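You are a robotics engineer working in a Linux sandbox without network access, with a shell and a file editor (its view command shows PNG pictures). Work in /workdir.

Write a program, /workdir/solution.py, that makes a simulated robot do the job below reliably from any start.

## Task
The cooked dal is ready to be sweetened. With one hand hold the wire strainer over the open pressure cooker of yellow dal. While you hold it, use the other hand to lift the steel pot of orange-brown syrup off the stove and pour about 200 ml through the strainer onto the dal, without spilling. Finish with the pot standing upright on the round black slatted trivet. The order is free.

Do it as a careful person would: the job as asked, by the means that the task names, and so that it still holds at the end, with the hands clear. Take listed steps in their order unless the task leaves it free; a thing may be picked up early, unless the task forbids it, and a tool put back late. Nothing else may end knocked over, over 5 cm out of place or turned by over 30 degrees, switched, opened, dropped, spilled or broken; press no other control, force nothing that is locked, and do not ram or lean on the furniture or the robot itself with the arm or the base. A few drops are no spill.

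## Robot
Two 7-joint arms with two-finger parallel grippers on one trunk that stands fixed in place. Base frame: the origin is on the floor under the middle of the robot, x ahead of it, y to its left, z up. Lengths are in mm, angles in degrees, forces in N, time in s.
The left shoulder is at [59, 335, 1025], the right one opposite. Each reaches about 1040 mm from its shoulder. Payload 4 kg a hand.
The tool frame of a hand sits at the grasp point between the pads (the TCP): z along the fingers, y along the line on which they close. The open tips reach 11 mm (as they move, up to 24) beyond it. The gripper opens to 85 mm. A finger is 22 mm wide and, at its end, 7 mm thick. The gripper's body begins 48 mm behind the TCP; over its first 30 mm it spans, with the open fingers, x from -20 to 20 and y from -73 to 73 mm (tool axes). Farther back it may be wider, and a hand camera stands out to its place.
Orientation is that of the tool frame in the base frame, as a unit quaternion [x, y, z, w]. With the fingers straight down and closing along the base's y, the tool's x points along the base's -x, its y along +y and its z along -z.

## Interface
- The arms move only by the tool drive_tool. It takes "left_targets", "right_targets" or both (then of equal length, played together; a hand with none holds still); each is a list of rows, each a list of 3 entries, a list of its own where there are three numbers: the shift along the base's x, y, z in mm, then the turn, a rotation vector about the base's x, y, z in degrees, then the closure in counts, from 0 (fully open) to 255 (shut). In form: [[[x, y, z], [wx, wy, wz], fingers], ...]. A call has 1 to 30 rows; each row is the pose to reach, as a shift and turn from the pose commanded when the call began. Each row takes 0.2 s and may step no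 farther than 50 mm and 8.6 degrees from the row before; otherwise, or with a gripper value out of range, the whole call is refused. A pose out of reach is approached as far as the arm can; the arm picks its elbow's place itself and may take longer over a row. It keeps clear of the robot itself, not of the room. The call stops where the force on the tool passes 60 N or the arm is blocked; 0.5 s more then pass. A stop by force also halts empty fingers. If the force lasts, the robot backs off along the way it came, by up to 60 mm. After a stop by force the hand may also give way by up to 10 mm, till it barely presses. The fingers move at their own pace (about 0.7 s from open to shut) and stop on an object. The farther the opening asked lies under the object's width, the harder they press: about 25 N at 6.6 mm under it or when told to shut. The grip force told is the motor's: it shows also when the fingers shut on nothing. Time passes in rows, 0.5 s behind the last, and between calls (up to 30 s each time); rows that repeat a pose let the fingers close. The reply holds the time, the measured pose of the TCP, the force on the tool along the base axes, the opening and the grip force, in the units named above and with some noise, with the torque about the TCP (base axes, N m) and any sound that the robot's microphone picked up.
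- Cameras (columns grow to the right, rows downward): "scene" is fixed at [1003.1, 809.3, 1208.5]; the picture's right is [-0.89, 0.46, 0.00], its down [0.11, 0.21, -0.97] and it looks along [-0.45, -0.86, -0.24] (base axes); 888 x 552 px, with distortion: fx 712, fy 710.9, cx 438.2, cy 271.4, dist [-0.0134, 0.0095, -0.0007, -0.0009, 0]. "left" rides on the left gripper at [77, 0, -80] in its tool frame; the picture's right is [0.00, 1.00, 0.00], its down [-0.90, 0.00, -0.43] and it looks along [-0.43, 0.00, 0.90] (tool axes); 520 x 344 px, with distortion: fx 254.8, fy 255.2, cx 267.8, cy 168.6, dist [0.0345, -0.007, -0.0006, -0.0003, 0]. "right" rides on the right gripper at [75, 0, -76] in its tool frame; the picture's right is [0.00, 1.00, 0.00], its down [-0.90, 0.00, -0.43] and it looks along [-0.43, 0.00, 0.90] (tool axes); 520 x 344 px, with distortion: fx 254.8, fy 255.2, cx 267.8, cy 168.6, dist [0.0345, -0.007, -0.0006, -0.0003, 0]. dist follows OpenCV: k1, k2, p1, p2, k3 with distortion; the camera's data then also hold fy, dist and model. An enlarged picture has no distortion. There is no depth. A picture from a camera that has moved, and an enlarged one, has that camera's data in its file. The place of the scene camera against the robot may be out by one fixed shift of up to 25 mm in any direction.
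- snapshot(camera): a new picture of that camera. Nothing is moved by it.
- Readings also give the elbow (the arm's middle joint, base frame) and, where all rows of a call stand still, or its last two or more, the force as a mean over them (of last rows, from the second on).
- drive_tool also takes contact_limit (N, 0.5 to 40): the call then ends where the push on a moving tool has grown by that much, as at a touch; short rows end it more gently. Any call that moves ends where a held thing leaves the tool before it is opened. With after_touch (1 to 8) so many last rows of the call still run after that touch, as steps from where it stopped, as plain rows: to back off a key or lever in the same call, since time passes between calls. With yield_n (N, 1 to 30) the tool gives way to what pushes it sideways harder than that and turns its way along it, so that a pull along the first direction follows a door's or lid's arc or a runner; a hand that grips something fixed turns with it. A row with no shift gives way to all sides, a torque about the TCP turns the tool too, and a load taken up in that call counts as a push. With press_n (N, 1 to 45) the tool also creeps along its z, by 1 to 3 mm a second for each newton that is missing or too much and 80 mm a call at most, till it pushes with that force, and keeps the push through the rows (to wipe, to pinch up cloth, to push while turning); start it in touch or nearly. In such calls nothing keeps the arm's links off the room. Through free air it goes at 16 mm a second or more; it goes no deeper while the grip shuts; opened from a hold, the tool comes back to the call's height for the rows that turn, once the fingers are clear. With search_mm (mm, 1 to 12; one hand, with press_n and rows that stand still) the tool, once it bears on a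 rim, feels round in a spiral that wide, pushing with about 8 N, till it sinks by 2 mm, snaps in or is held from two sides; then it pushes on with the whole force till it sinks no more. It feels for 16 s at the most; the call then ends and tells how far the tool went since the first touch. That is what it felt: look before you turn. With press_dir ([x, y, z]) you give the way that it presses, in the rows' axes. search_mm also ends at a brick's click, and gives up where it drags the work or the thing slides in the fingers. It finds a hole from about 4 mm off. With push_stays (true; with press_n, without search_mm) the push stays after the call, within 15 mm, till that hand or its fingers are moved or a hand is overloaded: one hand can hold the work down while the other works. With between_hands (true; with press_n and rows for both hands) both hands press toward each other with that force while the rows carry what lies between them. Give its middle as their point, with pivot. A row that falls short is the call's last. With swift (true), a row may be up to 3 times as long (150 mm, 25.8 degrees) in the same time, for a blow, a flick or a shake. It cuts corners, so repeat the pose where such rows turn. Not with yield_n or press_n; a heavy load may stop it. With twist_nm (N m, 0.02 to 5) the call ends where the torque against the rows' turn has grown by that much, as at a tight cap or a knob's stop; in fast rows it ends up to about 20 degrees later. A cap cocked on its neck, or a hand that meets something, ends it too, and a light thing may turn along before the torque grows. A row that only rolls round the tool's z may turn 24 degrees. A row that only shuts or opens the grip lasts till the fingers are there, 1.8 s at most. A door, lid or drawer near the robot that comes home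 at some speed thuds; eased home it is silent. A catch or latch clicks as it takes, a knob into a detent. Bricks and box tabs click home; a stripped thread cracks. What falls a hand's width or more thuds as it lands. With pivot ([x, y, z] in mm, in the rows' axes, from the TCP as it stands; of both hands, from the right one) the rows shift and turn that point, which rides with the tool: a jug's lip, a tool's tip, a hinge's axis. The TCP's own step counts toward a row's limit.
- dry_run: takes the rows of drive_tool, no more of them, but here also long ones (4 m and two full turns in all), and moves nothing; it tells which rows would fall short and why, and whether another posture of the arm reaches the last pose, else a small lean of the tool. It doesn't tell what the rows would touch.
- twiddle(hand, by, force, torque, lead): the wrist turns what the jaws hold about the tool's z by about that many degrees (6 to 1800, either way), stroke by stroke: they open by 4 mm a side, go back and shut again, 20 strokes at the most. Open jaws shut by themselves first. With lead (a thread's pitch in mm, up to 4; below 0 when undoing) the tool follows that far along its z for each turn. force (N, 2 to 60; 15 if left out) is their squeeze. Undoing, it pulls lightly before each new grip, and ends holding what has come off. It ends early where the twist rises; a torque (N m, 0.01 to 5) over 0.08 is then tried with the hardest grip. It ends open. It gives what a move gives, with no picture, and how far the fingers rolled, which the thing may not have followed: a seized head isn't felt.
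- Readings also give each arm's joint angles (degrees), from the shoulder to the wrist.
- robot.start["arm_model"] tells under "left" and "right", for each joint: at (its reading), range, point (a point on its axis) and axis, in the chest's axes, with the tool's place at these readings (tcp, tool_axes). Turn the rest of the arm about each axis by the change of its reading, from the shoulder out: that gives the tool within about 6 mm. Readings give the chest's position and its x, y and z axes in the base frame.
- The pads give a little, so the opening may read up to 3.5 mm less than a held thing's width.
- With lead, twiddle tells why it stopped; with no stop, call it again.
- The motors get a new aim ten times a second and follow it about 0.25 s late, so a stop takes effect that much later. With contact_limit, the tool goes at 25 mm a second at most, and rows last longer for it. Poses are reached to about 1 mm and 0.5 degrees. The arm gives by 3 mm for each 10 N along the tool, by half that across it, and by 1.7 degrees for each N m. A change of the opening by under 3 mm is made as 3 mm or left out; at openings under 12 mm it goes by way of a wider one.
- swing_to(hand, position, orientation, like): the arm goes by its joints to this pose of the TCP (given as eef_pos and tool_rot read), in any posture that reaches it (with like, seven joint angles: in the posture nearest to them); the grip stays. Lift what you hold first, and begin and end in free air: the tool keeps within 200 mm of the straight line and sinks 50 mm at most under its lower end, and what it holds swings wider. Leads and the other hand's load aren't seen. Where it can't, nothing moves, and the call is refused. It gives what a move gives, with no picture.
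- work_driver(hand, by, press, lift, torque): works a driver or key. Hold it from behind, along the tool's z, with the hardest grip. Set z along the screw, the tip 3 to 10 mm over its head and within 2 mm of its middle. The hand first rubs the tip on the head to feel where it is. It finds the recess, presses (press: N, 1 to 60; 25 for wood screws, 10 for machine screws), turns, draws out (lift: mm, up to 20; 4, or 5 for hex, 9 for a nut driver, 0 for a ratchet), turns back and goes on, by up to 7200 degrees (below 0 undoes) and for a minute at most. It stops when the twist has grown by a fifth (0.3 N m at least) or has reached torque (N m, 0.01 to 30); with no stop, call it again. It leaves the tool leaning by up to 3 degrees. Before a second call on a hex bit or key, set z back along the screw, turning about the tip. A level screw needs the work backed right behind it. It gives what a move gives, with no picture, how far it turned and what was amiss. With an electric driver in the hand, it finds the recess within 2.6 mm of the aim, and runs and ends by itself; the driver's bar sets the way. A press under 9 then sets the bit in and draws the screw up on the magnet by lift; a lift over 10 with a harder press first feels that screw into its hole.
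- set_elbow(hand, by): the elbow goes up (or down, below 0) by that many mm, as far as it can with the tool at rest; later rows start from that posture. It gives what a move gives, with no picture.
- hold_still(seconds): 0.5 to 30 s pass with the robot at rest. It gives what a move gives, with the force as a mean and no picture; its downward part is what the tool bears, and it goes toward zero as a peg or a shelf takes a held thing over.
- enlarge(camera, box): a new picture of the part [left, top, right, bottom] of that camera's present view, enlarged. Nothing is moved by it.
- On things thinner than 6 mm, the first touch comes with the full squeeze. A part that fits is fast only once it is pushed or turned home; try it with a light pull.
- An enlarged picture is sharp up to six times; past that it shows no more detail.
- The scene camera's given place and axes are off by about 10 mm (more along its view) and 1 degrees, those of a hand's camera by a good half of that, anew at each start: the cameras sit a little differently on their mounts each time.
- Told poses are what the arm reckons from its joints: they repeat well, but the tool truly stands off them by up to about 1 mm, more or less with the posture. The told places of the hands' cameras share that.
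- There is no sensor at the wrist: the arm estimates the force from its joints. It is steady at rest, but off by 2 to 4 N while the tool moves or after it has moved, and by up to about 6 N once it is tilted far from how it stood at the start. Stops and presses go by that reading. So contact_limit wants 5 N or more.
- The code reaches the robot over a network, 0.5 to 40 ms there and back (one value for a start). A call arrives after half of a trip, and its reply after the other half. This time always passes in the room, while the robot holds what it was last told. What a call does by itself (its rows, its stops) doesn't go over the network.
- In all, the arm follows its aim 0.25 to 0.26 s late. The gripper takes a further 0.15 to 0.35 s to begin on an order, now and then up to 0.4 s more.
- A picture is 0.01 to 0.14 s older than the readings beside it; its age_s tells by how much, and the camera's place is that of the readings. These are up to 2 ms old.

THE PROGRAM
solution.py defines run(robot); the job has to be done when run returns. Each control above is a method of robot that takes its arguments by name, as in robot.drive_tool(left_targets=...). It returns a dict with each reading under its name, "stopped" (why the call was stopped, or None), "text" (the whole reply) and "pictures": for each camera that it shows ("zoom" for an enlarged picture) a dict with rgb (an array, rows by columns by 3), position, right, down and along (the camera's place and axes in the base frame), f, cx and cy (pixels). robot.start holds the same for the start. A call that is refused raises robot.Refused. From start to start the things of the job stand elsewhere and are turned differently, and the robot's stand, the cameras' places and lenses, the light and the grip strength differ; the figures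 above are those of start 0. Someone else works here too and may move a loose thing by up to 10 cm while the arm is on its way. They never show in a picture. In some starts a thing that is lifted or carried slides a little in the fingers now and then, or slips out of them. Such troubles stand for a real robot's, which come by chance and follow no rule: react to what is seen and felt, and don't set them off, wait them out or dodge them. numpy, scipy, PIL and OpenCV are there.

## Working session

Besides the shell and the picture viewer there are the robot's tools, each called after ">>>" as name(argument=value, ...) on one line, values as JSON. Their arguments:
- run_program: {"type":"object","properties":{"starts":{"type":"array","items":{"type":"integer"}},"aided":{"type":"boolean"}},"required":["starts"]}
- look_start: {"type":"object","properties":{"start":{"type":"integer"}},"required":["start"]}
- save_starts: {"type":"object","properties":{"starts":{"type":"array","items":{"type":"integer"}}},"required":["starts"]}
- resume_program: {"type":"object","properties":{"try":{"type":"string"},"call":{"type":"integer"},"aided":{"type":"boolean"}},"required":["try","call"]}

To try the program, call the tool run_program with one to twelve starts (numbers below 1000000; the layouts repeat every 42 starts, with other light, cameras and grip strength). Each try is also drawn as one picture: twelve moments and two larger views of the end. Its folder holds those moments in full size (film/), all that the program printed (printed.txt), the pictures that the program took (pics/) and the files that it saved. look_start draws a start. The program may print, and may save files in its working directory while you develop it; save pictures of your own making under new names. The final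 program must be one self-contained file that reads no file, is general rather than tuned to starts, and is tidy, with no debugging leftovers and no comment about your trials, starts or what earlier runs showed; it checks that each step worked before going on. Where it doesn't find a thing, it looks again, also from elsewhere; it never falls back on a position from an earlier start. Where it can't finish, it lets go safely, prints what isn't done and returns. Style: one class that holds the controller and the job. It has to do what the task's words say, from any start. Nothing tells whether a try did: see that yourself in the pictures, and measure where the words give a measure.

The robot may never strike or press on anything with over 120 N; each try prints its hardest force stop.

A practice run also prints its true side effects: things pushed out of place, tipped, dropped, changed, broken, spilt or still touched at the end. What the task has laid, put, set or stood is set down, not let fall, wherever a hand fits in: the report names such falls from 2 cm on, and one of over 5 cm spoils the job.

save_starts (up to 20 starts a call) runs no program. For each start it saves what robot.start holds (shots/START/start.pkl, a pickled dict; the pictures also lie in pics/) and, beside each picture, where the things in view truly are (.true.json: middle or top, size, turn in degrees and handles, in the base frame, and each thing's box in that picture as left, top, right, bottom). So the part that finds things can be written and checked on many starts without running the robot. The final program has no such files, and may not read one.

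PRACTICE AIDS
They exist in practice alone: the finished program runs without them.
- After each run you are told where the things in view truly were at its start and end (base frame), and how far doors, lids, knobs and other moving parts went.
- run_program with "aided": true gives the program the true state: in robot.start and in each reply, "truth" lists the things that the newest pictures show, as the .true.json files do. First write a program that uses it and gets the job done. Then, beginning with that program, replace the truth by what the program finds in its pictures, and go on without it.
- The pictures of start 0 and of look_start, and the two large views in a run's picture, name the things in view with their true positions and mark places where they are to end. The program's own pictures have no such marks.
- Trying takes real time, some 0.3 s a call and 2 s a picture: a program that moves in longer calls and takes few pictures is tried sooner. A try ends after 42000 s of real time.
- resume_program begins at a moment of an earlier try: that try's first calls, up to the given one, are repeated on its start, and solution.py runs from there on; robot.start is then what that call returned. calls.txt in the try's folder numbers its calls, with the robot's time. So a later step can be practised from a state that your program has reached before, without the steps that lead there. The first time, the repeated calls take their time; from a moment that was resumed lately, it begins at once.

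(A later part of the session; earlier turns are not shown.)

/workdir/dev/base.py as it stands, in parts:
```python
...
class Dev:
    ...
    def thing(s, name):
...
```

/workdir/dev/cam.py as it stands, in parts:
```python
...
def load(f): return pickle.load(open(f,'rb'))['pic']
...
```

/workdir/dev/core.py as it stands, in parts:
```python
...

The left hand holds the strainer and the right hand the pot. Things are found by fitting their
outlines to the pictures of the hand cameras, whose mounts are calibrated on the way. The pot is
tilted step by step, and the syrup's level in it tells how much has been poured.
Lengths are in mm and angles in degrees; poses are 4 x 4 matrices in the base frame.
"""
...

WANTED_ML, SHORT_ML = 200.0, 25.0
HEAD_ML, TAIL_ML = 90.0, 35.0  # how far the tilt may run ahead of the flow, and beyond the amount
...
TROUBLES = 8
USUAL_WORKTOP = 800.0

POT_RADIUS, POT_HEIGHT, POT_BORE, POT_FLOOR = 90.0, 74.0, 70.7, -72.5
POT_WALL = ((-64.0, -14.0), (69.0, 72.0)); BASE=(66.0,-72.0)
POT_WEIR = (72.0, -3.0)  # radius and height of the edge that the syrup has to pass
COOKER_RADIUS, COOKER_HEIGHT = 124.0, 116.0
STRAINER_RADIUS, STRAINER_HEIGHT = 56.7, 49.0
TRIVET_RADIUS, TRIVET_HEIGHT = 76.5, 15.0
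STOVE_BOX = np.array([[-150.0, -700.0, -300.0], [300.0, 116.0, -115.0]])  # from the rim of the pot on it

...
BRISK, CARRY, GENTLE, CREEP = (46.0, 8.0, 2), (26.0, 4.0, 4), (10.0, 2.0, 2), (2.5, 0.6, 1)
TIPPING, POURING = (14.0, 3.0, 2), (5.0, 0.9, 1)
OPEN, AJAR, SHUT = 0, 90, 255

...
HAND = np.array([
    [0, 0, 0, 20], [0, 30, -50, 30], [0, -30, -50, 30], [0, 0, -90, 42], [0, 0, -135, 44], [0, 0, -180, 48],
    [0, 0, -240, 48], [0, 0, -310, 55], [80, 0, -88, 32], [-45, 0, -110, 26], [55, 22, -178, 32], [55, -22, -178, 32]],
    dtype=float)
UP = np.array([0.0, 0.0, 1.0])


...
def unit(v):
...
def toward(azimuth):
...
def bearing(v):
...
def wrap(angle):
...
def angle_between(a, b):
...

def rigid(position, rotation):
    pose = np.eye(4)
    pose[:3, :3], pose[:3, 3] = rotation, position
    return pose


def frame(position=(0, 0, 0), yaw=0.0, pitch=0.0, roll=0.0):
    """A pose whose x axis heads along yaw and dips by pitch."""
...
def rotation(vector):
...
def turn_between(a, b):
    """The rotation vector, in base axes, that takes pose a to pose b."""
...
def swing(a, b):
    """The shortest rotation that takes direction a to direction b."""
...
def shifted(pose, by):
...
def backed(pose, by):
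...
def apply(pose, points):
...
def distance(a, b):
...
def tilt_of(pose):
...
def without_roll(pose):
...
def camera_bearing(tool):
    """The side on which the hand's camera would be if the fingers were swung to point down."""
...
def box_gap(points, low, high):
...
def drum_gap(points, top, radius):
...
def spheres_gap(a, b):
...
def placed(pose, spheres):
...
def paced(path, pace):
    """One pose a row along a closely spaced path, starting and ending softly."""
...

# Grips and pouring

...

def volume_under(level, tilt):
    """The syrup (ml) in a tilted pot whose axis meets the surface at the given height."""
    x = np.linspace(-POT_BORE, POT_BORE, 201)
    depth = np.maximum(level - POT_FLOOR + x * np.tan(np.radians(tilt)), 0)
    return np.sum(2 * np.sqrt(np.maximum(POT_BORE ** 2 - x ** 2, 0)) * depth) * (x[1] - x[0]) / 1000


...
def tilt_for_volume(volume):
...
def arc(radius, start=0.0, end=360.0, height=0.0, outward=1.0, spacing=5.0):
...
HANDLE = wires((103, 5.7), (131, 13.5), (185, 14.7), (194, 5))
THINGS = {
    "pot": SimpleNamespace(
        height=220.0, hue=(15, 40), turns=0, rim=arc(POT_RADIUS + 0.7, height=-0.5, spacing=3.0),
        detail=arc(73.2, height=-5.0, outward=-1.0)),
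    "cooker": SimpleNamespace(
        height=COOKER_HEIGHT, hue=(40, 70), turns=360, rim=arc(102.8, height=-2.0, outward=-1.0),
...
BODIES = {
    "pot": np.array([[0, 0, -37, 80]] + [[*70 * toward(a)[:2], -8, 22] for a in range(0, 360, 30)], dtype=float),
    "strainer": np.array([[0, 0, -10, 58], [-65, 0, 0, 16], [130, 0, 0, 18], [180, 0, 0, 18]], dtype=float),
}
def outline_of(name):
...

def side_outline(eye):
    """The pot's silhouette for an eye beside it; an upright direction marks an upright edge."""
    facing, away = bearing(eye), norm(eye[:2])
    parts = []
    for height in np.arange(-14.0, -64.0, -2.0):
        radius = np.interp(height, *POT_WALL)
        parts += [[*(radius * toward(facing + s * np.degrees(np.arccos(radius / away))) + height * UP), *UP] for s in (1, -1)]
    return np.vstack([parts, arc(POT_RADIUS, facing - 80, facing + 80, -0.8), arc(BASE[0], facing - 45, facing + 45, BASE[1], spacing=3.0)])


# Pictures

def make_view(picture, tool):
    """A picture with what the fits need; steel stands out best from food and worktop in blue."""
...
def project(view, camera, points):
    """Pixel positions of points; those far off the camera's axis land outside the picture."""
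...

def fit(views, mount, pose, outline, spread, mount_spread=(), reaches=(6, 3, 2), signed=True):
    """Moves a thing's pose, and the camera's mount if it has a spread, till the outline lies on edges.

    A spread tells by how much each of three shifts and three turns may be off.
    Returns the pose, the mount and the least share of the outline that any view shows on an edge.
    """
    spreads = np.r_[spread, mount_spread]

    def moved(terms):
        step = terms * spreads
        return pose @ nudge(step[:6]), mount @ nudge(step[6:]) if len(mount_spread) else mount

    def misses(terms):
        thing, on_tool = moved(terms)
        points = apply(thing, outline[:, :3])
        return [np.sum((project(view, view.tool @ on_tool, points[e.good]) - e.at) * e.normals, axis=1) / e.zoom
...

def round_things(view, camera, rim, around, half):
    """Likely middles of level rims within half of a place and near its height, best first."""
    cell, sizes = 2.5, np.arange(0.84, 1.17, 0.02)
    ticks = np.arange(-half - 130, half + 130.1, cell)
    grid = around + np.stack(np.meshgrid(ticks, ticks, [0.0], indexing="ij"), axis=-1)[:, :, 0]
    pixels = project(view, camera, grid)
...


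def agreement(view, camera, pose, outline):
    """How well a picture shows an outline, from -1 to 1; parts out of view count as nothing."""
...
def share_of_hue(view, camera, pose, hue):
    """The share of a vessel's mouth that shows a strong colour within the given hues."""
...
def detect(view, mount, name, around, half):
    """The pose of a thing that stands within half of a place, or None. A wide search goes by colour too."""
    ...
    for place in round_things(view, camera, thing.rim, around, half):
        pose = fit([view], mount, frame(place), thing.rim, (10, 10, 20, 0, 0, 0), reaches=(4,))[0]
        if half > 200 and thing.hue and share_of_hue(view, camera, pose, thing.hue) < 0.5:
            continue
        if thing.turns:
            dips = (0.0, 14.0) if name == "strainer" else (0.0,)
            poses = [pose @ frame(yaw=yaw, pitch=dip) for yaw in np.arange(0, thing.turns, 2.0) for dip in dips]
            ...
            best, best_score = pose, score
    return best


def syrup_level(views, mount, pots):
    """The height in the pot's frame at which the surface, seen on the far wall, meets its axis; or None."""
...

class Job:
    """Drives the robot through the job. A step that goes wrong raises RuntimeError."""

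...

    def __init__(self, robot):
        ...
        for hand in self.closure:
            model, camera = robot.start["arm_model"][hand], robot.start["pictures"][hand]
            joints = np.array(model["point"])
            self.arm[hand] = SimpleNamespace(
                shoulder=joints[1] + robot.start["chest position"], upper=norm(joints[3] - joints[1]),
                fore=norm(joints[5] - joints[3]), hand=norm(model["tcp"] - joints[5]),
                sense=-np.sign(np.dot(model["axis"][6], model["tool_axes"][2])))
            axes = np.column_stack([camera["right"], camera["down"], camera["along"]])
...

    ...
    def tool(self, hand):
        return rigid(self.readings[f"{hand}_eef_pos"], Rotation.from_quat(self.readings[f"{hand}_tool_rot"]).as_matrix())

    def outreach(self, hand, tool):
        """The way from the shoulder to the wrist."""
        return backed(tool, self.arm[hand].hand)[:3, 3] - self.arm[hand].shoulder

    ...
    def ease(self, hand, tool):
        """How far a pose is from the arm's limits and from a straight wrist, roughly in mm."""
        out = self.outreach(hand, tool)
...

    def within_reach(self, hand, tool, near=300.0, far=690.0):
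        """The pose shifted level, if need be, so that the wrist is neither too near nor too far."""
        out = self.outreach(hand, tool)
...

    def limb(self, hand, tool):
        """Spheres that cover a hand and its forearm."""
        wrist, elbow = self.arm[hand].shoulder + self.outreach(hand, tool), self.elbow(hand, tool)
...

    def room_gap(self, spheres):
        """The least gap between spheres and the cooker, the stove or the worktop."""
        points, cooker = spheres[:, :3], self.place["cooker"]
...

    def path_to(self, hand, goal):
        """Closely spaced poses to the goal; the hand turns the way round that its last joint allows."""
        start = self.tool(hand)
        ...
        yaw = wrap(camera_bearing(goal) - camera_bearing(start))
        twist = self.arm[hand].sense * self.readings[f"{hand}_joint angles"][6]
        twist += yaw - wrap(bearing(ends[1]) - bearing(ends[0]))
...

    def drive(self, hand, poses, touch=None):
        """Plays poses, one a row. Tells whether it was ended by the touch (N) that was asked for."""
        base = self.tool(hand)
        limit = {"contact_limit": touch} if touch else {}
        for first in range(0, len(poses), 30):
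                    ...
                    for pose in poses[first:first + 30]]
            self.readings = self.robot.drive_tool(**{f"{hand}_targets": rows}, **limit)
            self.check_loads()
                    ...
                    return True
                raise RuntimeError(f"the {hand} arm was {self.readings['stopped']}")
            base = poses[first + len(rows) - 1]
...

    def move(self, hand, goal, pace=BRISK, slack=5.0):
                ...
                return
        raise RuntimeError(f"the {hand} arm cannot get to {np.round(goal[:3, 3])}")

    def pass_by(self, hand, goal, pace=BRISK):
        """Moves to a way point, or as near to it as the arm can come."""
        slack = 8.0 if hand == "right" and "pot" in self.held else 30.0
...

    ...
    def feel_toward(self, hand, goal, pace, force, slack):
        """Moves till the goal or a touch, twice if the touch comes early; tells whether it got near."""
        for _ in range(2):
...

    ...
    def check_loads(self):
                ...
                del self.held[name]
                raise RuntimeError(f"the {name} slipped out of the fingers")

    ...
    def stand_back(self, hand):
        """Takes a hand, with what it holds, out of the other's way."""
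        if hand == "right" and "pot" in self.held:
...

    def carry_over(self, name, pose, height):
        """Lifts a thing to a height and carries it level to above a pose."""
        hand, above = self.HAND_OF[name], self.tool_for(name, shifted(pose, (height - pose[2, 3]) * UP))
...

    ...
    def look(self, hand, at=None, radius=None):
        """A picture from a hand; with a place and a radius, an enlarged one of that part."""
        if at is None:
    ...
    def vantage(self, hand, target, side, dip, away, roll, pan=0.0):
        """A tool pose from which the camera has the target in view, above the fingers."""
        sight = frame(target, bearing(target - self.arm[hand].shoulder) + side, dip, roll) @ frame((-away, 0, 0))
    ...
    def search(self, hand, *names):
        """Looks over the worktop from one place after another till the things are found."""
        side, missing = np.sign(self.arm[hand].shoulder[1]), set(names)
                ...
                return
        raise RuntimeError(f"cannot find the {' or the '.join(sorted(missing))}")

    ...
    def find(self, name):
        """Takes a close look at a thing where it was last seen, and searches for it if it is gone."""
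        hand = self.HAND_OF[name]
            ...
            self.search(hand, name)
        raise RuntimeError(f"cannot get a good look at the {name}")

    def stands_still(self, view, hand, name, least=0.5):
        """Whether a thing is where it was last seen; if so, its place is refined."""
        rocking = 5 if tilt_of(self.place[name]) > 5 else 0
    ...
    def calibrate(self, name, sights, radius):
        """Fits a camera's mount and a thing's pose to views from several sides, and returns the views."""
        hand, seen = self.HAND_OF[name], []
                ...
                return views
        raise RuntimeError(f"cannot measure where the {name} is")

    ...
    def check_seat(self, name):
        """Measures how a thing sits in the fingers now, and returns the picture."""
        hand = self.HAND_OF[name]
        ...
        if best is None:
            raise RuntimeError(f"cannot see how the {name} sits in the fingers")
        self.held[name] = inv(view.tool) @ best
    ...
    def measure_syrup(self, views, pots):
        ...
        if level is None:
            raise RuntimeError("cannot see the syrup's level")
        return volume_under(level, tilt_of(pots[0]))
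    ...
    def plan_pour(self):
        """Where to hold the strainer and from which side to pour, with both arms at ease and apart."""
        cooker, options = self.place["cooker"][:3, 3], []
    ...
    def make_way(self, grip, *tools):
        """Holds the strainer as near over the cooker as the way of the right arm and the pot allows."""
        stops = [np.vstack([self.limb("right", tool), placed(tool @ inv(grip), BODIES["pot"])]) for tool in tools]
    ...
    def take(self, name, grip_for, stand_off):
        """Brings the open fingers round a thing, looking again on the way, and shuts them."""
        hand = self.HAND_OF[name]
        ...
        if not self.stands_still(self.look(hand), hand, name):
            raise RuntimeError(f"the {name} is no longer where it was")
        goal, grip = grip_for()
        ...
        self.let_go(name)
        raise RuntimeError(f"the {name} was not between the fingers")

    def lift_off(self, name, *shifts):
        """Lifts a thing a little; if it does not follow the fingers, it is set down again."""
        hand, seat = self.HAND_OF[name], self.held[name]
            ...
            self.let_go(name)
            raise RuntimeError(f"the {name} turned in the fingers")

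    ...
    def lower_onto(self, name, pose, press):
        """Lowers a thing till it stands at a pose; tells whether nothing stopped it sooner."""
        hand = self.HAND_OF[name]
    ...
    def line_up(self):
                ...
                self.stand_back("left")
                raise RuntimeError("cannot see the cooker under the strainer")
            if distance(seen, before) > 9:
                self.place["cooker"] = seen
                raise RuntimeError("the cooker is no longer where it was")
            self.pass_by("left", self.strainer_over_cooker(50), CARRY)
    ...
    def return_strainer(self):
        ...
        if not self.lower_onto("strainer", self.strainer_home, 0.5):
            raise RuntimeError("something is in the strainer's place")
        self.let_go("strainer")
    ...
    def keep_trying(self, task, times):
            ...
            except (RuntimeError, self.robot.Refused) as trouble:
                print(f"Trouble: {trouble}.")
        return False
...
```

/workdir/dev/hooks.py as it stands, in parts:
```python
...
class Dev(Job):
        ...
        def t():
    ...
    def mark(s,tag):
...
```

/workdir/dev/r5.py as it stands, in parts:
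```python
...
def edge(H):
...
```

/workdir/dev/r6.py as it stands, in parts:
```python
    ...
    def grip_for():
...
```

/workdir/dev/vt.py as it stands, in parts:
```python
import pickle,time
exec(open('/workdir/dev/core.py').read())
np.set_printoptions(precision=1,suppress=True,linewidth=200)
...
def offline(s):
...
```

View /workdir/dev/o.png

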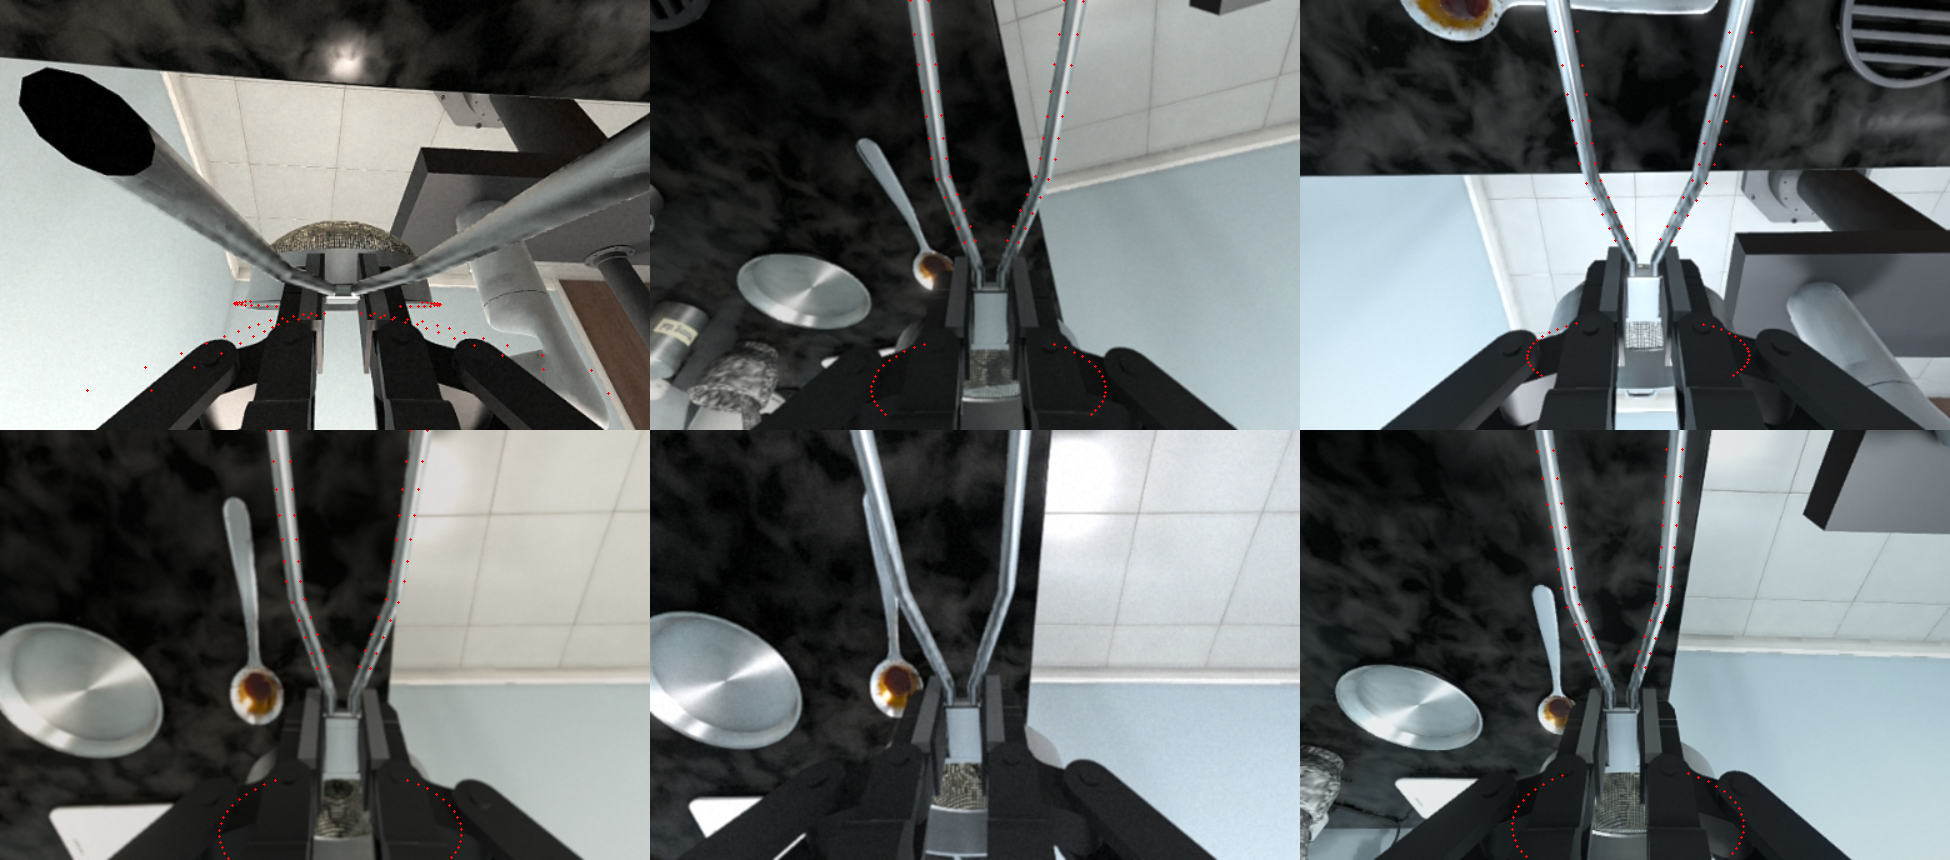

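```bash
cd /workdir && ls runs/014_start*/v*{watch,set_pot}* 2>/dev/null | sed 's/runs.014_//' | tr '\n' ' '; echo; grep -hE 'TROUBLE|still|find' runs/014_start27/log.txt | cut -c1-170 | head -14; grep -hE 'TROUBLE|still|find' runs/016_start2/log.txt | cut -c1-170 | head -12; ls runs/014_start27/v*_l_* runs/016_start2/v*_l_* | sed 's/runs.01//' | tr '\n' ' '
```

```text
start2/v079_l_watch_trivet.pkl start20/v076_l_watch_trivet.pkl start20/v080_l_set_pot_down.pkl start20/v084_l_set_pot_down.pkl start20/v089_l_set_pot_down.pkl start3/v088_l_watch_trivet.pkl start6/v079_l_watch_trivet.pkl 
[15 t26 r66] find | cook err [-0.   0.4 -0.1] yaw 0 tilt 0.0/0
[28 t51 r135] find | triv err [-0.1 -0.1 -2.3] yaw 0 tilt 0.0/0
[32 t58 r147] still True 0.89 | stra err [-0.2 -1.  -0.3] yaw 0 tilt 0.1/0
[35 t61 r157] still False 0.11 | stra err [-62.3 -62.  -22.3] yaw 11 tilt 0.1/14
[36 t64 r161] TROUBLE take2>f>take_strainer>take the strainer was not between the fingers
[41 t70 r176] find | stra err [ -3.4  -7.  -12. ] yaw -1 tilt 0.0/14
[44 t76 r189] still False 0.47 | stra err [ -3.4  -7.  -12. ] yaw -1 tilt 0.0/14
[44 t76 r189] TROUBLE take2>f>take_strainer>take the strainer is no longer where it was
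[49 t83 r205] find | stra err [ -1.6  -5.1 -17.6] yaw -0 tilt 0.0/14
[52 t89 r219] still False 0.35 | stra err [ -1.6  -5.1 -17.6] yaw -0 tilt 0.0/14
[52 t89 r219] TROUBLE take2>f>take_strainer>take the strainer is no longer where it was
[57 t96 r240] find | stra err [ -1.8  -5.4 -17.9] yaw -0 tilt 0.0/14
[60 t102 r254] still False 0.36 | stra err [ -1.8  -5.4 -17.9] yaw -0 tilt 0.0/14
[60 t102 r254] TROUBLE take2>f>take_strainer>take the strainer is no longer where it was
[15 t27 r70] find | cook err [ 0.2 -0.2  0.3] yaw -0 tilt 0.0/0
[28 t52 r132] find | triv err [-0.5  1.4 -3. ] yaw 0 tilt 0.0/0
[31 t57 r143] still True 0.91 | stra err [-0.2  2.5 -1.1] yaw 0 tilt 0.1/0
[34 t61 r152] still False 0.13 | stra err [-49.2  -4.5 -23.1] yaw -2 tilt 0.1/14
[35 t63 r158] TROUBLE f>take_strainer>take the strainer was not between the fingers
[40 t69 r173] find | stra err [  0.3  -6.  -20.8] yaw 0 tilt 14.5/14
[43 t75 r186] still False 0.00 | stra err [  0.3  -6.  -20.8] yaw 0 tilt 14.5/14
[43 t75 r186] TROUBLE f>take_strainer>take the strainer is no longer where it was
[48 t83 r204] find | stra err [ -0.2  -6.1 -20.4] yaw 0 tilt 14.6/14
[51 t90 r222] still False 0.00 | stra err [ -0.2  -6.1 -20.4] yaw 0 tilt 14.6/14
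[51 t90 r222] TROUBLE f>take_strainer>take the strainer is no longer where it was
[54 t100 r245] still True 0.83 | pot err [0.4 0.2 0.4] yaw 0 tilt 0.0/0
4_start27/v018_l_search.pkl 4_start27/v020_l_calibrate.pkl 4_start27/v022_l_calibrate.pkl 4_start27/v024_l_calibrate.pkl 4_start27/v026_l_calibrate.pkl 4_start27/v028_l_find.pkl 4_start27/v032_l_take.pkl 4_start27/v035_l_take.pkl 4_start27/v041_l_find.pkl 4_start27/v044_l_take.pkl 4_start27/v049_l_find.pkl 4_start27/v052_l_take.pkl 4_start27/v057_l_find.pkl 4_start27/v060_l_take.pkl 4_start27/v065_l_find.pkl 4_start27/v068_l_take.pkl 4_start27/v071_l_take.pkl 4_start27/v074_l_check_seat.pkl 6_start2/v018_l_search.pkl 6_start2/v020_l_calibrate.pkl 6_start2/v022_l_calibrate.pkl 6_start2/v024_l_calibrate.pkl 6_start2/v026_l_calibrate.pkl 6_start2/v028_l_find.pkl 6_start2/v031_l_take.pkl 6_start2/v034_l_take.pkl 6_start2/v040_l_find.pkl 6_start2/v043_l_take.pkl 6_start2/v048_l_find.pkl 6_start2/v051_l_take.pkl 
```

```bash
cd /workdir && python3 dev/raw.py '014_start20/v07[6]*' '014_start20/v08[049]*' '014_start27/v041*' '016_start2/v040*'; python3 - <<'E'
import pickle,glob
for f in ('014_start27/v041*','016_start2/v040*','014_start20/v089*'):
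    e=pickle.load(open(glob.glob('/workdir/runs/'+f)[0],'rb')); print([t for t in e['truth'] if t['name'] in('wire strainer',)],e['place']['strainer'][:3,3].round(1))
E
```

```text
6
[{'name': 'wire strainer', 'centre': [561.0, 194.0, 814.0], 'size': [278.0, 106.0, 49.0], 'yaw': -101.0, 'tilt': 14, 'foot_top_z': [756.0, 871.0]}] [509.8 189.  848.7]
[{'name': 'wire strainer', 'centre': [511.0, 89.0, 814.0], 'size': [278.0, 106.0, 49.0], 'yaw': -88.0, 'tilt': 14, 'foot_top_z': [757.0, 871.0]}] [459.8 142.5 847.9]
[{'name': 'wire strainer', 'centre': [434.0, 246.0, 824.0], 'size': [278.0, 106.0, 49.0], 'yaw': 89.0, 'tilt': 0, 'foot_top_z': [800.0, 849.0]}] [428.8 191.3 852.4]
```

View /workdir/dev/o.png

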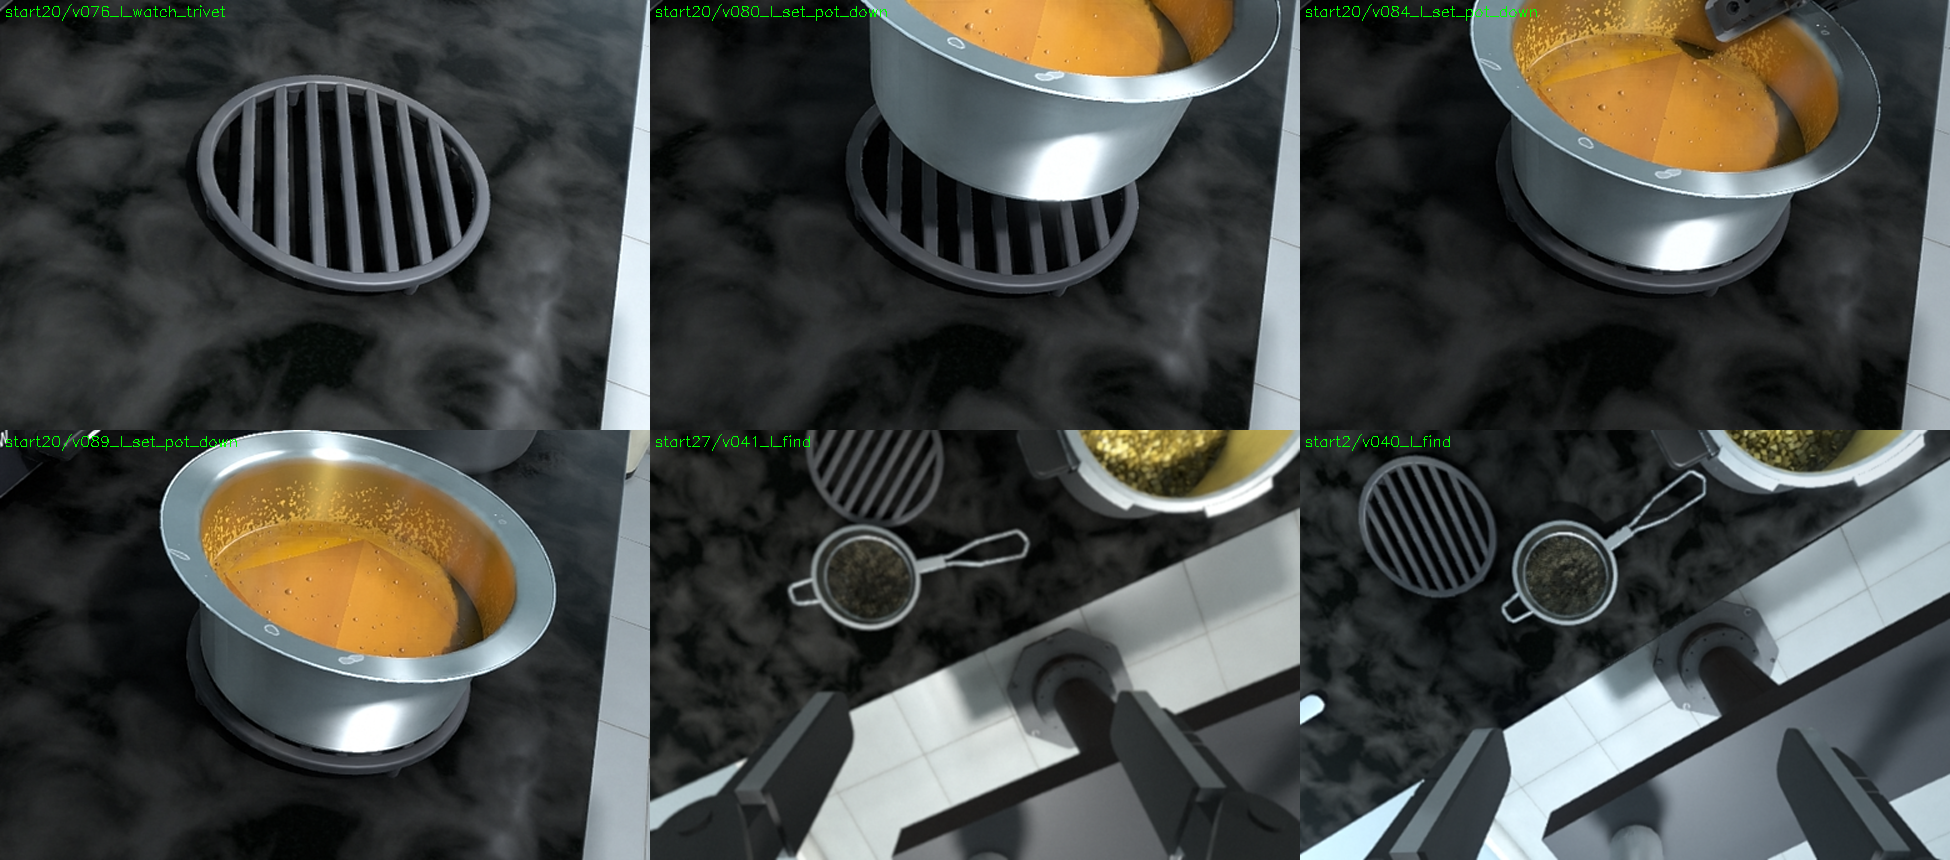

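```bash
cd /workdir && cat dev/show.py | head -20; python3 dev/show.py '016_start2/v034*' '016_start2/v043*' '016_start2/v051*' '014_start27/v044*' '014_start27/v068*' '014_start27/v071*'
```

```text
exec(open('/workdir/dev/vt.py').read())
import sys,glob
ims=[]
for pat in sys.argv[1:]:
  for f in sorted(glob.glob('/workdir/runs/'+pat)):
    e=pickle.load(open(f,'rb')); v=make_view(e['pic'],e['tool']); im=v.rgb.copy(); cam=e['tool']@e['mount']
    for n,p in e['place'].items():
        if n in e['held']:
            if Job.HAND_OF[n]!=e['hand']: continue
            p=e['tool']@e['held'][n]
        uv=project(v,cam,apply(p,outline_of(n)[::2,:3]))
        for u in uv[in_picture(v,uv)]: cv2.circle(im,(int(round(u[0])),int(round(u[1]))),1,(255,0,0),-1)
    im=cv2.resize(im,(520,344)); cv2.putText(im,f.split('/')[-2][4:]+' '+f.split('/')[-1][:-4],(4,16),0,.5,(0,255,0),1); ims.append(im)
while len(ims)%3: ims.append(ims[0]*0)
cv2.imwrite('/workdir/dev/o.png',np.vstack([np.hstack(ims[i:i+3]) for i in range(0,len(ims),3)])[...,::-1])
```

View /workdir/dev/o.png

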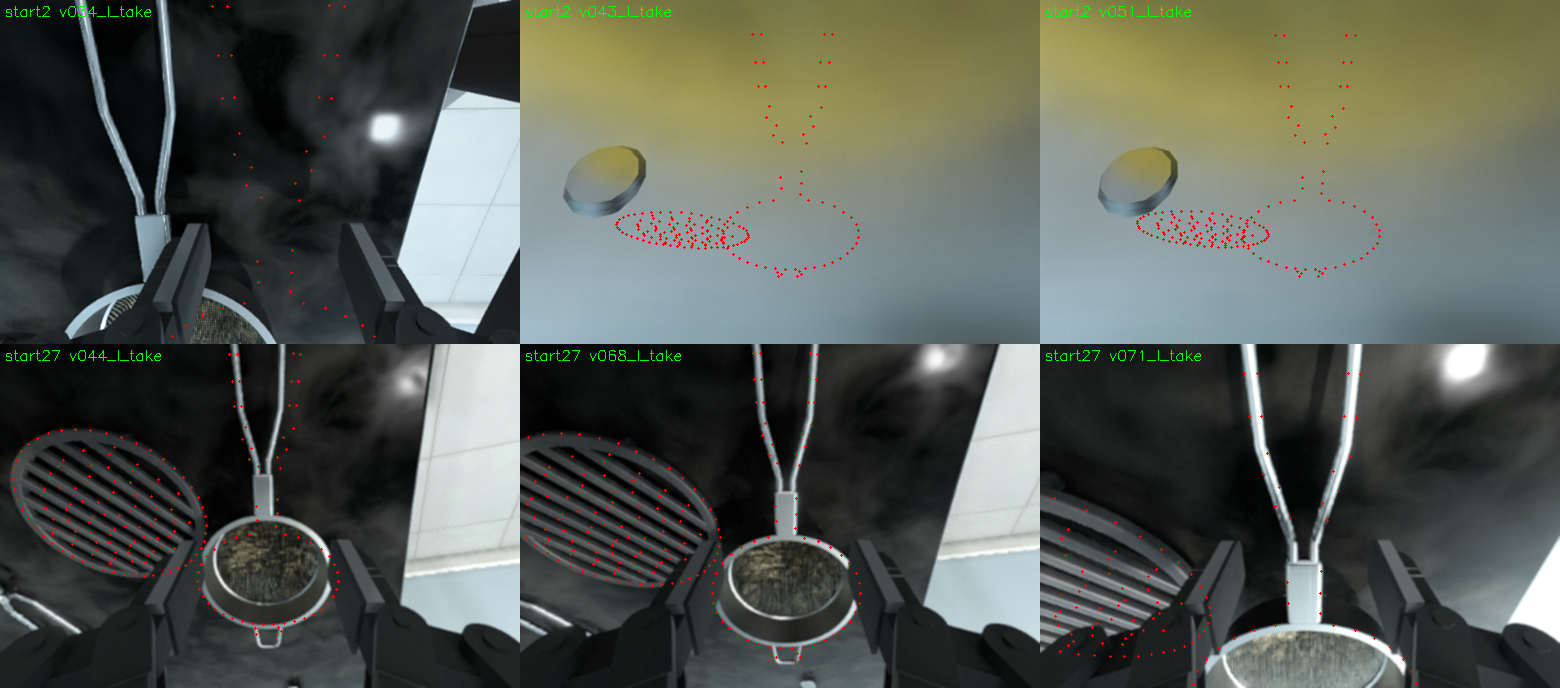

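```bash
cd /workdir && python3 - <<'E'
import pickle,glob
e=pickle.load(open(glob.glob('/workdir/runs/019_start24/v023*')[0],'rb')); print([t for t in e['truth'] if t['name'] in('burner head','pan support')])
s=open('dev/core.py').read()
def rep(a,b,n=1):
    global s
    assert s.count(a)>=1,a
    s=s.replace(a,b) if n==0 else s.replace(a,b,n)
def between(a,b,new):
    global s
    i=s.index(a); j=s.index(b,i) if b else len(s); s=s[:i]+new+s[j:]

between('The left hand holds the strainer','Lengths are in mm','''The left hand holds the strainer. The right hand clamps the pot between base and rim and tilts it
as far as its shape says for the amount. Back on the burner, the syrup's level tells how much was
poured; the pot is then taken by its rim, which leaves its base free, and stood on the trivet.
Things are found by fitting their outlines to the pictures of the hand cameras.
''')
between('WANTED_ML, SHORT_ML','USUAL_WORKTOP','''WANTED_ML, SHORT_ML = 200.0, 35.0
CLINGING_ML = 20.0  # what the thick syrup still has above the edge when the pot is tilted back
POURS, TROUBLES = 3, 10
''')
between('POT_WALL =','POT_WEIR =','''POT_WALL = ((-64.0, -14.0), (69.2, 72.0))  # two heights and the wall's outer radii there
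POT_HEEL = (65.8, -72.0)  # radius and height of the base's rounded edge
''')
rep('OPEN, AJAR, SHUT = 0, 90, 255','OPEN, SHUT = 0, 255')
rep('''UP = np.array([0.0, 0.0, 1.0])
''','''KNUCKLES = np.array([[0, 54, -62, 22], [0, -54, -62, 22]], dtype=float)  # they stand out when it is wide open
UP = np.array([0.0, 0.0, 1.0])
''')
between('# Grips and pouring','def volume_under','''# Grips: the tool in a thing's frame, the thing's width there, and the closures for coming near it and onto it.
# The pot's x axis points from the grip to the pouring lip.

def clamp_grip():
    """The hand level, one finger under the pot's base and one across its flange."""
    tool = frame((-60.2, 0, -37.5), pitch=2.0) @ frame(yaw=90, roll=90)
    return SimpleNamespace(tool=tool, width=72.0, ajar=OPEN, near=36)


def rim_grip(steep, lean, depth):
    """The fingers slantwise across the pot's flange and wall, which wedges it against drooping.

    Their lean along the rim brings the wrist nearer to the robot.
    """
    slant = frame(pitch=steep)
    inward, across, along = slant[:3, 0], slant[:3, 2], np.array([0.0, -1.0, 0.0])
    cos, sin = np.cos(np.radians(lean)), np.sin(np.radians(lean))
    z, x = cos * inward + sin * along, cos * along - sin * inward
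    width = 18.5 * across[0] - 4.0 * across[2] + 1.5
    tip = np.array([-POT_RADIUS, 0.0, -1.0]) + depth * inward + (27.0 * sin - 11.0 * cos) * along
    tool = rigid(tip - 24.0 * z + 11.0 * x + across * width / 2, np.column_stack([x, np.cross(z, x), z]))
    return SimpleNamespace(tool=tool, width=16.0, ajar=90, near=185)


def strainer_grip(lean):
    """The fingers on the plate at the handle's root, the camera over the handle."""
    tool = backed(frame((78.0, 0, 0), pitch=lean, roll=180.0), 6.0)
    return SimpleNamespace(tool=tool, width=13.0, ajar=90, near=185)


# Pouring

def pouring_pose(ring, heading, tilt):
    """The pot with its lip just short of the ring's middle and its base a little above the ring."""
    a = np.radians(tilt)
    height = 16.0 + max(20.0 - tilt, 0.0) + POT_HEIGHT * np.cos(a) - 22.0 * np.sin(a)
    return frame(ring - 12.0 * toward(heading) + height * UP, heading, tilt) @ frame((-POT_RADIUS, 0, 0))


''')
between('def side_outline','# Pictures','''def side_outline(eye):
    """The pot's silhouette for an eye beside it; an upward direction marks an upright edge."""
    facing, wall = bearing(eye), []
    for height, side in product(np.arange(-14.0, -64.0, -2.0), (1, -1)):
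        radius = np.interp(height, *POT_WALL)
        azimuth = facing + side * np.degrees(np.arccos(radius / norm(eye[:2])))
        wall.append([*(radius * toward(azimuth) + height * UP), *UP])
    return np.vstack([wall, arc(POT_RADIUS, facing - 80, facing + 80, -0.8),
                      arc(POT_HEEL[0], facing - 45, facing + 45, POT_HEEL[1], spacing=3.0)])


''')
between('def fit(views','    spreads = np.r_','''def fit(views, mount, pose, outline, spread, mount_spread=(), reaches=(6, 3, 2), signed=True):
    """Moves a thing's pose, and the camera's mount if it has a spread, till the outline lies on edges.

    A spread tells by how much each of three shifts and three turns may be off. An outline that is
    not signed may be dark on either side.
    Returns the pose, the mount and the least share of the outline that any view shows on an edge.
    """
''')
rep('''def round_things(''','''def refit(view, mount, name, pose, outline, spread, reaches, pivot=(0, 0, 0)):
    """Fits a thing's pose, turning it about a pivot; returns it with a grade up to 1.

    A pot that is seen from the side is fitted by its silhouette, which chance edges match more often.
    """
    eye = apply(inv(pose), (view.tool @ mount)[:3, 3])
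    beside = name == "pot" and eye[2] < 0
    outline = (side_outline(eye) if beside else outline) - (*pivot, 0, 0, 0)
    pose, _, share = fit([view], mount, pose @ frame(pivot), outline, spread, reaches=reaches, signed=not beside)
    return pose @ inv(frame(pivot)), 2.5 * share - 1.5 if beside else share


def round_things(''')
between('        if thing.turns:\n            dips','    return best\n','''        for dip in (0.0, STRAINER_DIP) if name == "strainer" else (0.0,):
            pose = level
            if thing.turns:
                turned = [level @ frame(yaw=yaw, pitch=dip) for yaw in np.arange(0, thing.turns, 2.0)]
                pose = max(turned, key=lambda p: agreement(view, camera, p, thing.detail))
                pose = fit([view], mount, pose, outline_of(name), (10, 10, 20, 0, 0, 5), reaches=(4, 3, 2))[0]
            score = min(agreement(view, camera, pose, part) for part in (thing.rim, thing.detail))
            if score > best_score:
                best, best_score = pose, score
''')
rep('''        pose = fit([view], mount, frame(place), thing.rim, (10, 10, 20, 0, 0, 0), reaches=(4,))[0]
        if half > 200 and thing.hue and share_of_hue(view, camera, pose, thing.hue) < 0.5:''','''        level = fit([view], mount, frame(place), thing.rim, (10, 10, 20, 0, 0, 0), reaches=(4,))[0]
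        if half > 200 and thing.hue and share_of_hue(view, camera, level, thing.hue) < 0.5:''')
rep('STRAINER_RADIUS, STRAINER_HEIGHT = 56.7, 49.0\n','STRAINER_RADIUS, STRAINER_HEIGHT = 56.7, 49.0\nSTRAINER_DIP = 14.0  # it rests either level or with its handle down by this much\n')
open('dev/head.py','w').write(s[:s.index('class Job:')])
E
cat > dev/job.py <<'E'
class Job:
    """Drives the robot through the job. A step that goes wrong raises RuntimeError."""

    def __init__(self, robot):
        self.robot, self.readings = robot, robot.start
        self.closure = {"left": OPEN, "right": OPEN}
        self.arm, self.mount = {}, {}
        for hand in self.closure:
            model, camera = robot.start["arm_model"][hand], robot.start["pictures"][hand]
            joints = np.array(model["point"])
            self.arm[hand] = SimpleNamespace(
                shoulder=joints[1] + robot.start["chest position"], upper=norm(joints[3] - joints[1]),
                fore=norm(joints[5] - joints[3]), hand=norm(model["tcp"] - joints[5]),
                sense=-np.sign(np.dot(model["axis"][6], model["tool_axes"][2])))
            axes = np.column_stack([camera["right"], camera["down"], camera["along"]])
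            self.mount[hand] = inv(self.tool(hand)) @ rigid(camera["position"], axes)
        self.hand_of = {"strainer": "left", "trivet": "left", "pot": "right", "cooker": "right"}
        self.worktop = USUAL_WORKTOP
        self.place = {}  # where each thing was last seen standing
        self.held = {}  # the pose in its tool's frame of each thing in a hand
        self.grip = {}  # how each thing was last taken
        self.disturbed = set()  # things that have to be found anew before they are taken
        self.strainer_home = self.burner = self.plan = None
        self.full_ml = self.left_ml = 0.0
        self.pours = 0
        self.gauged = self.strainer_at_home = True
        self.pot_on_trivet = False

    # The arms

    def tool(self, hand):
        return rigid(self.readings[f"{hand}_eef_pos"], Rotation.from_quat(self.readings[f"{hand}_tool_rot"]).as_matrix())

    def has_pot(self, hand):
        return "pot" in self.held and self.hand_of["pot"] == hand

    def pot_is_clamped(self):
        return "pot" in self.held and self.grip["pot"].ajar == OPEN

    def outreach(self, hand, tool):
        """The way from the shoulder to the wrist."""
        return backed(tool, self.arm[hand].hand)[:3, 3] - self.arm[hand].shoulder

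    def elbow(self, hand, tool):
        """The highest place that the elbow can have."""
        arm, out = self.arm[hand], self.outreach(hand, tool)
        along = np.clip((arm.upper ** 2 - arm.fore ** 2 + out @ out) / (2 * norm(out)), -arm.upper, arm.upper)
        upward = unit(np.cross(np.cross(out, UP), out))
        return arm.shoulder + along * unit(out) + np.sqrt(arm.upper ** 2 - along ** 2) * upward

    def forearm(self, hand, tool):
        return self.arm[hand].shoulder + self.outreach(hand, tool) - self.elbow(hand, tool)

    def twist(self, hand, tool):
        """Roughly the last joint's angle for a hand that points downward."""
        return wrap(camera_bearing(tool) - bearing(self.outreach(hand, tool)))

    def ease(self, hand, tool, downward=True):
        """How far a pose is from the arm's limits and from a straight wrist, roughly in mm."""
        out, bend = self.outreach(hand, tool), angle_between(self.forearm(hand, tool), tool[:3, 2])
        twist = abs(self.twist(hand, tool)) if downward else 0.0
        return min(715 - norm(out), norm(out[:2]) - 260, 3 * (bend - 12), 3 * (112 - bend), 3 * (160 - twist))

    def within_reach(self, hand, tool, near=300.0, far=690.0):
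        """The pose shifted level, if need be, so that the wrist is neither too near nor too far."""
        out = self.outreach(hand, tool)
        flat = out * (1, 1, 0)
        wanted = np.clip(norm(flat), near, np.sqrt(max(far ** 2 - out[2] ** 2, near ** 2)))
        return shifted(tool, unit(flat) * wanted - flat)

    def unbent(self, hand, tool):
        """The pose with the fingers swung toward the forearm's line if the wrist would bend too far."""
        forearm = self.forearm(hand, tool)
        excess = max(angle_between(forearm, tool[:3, 2]) - 110, 0)
        return rigid(tool[:3, 3], rotation(excess * unit(np.cross(tool[:3, 2], forearm) + 1e-9)) @ tool[:3, :3])

    def limb(self, hand, tool):
        """Spheres that cover a hand and its forearm."""
        elbow, forearm = self.elbow(hand, tool), self.forearm(hand, tool)
        return np.vstack([placed(tool, HAND), *([*(elbow + t * forearm), 55] for t in (0, 0.25, 0.5, 0.75))])

    def cooker_gap(self, spheres):
        points, cooker = spheres[:, :3], self.place["cooker"]
        gaps = [drum_gap(points, cooker[:3, 3], COOKER_RADIUS), box_gap(apply(inv(cooker), points), *COOKER_HANDLES)]
        return np.min(np.min(gaps, axis=0) - spheres[:, 3])

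    def room_gap(self, spheres):
        """The least gap between spheres and the cooker, the stove or the worktop."""
        gaps = np.minimum(spheres[:, 2] - self.worktop, box_gap(spheres[:, :3], *(self.burner + STOVE_BOX)))
        return min(np.min(gaps - spheres[:, 3]), self.cooker_gap(spheres))

    def path_to(self, hand, goal):
        """Closely spaced poses to the goal; the hand turns the way round that its last joint allows."""
        start = self.tool(hand)
        ends = [self.outreach(hand, pose) for pose in (start, goal)]
        yaw = wrap(camera_bearing(goal) - camera_bearing(start))
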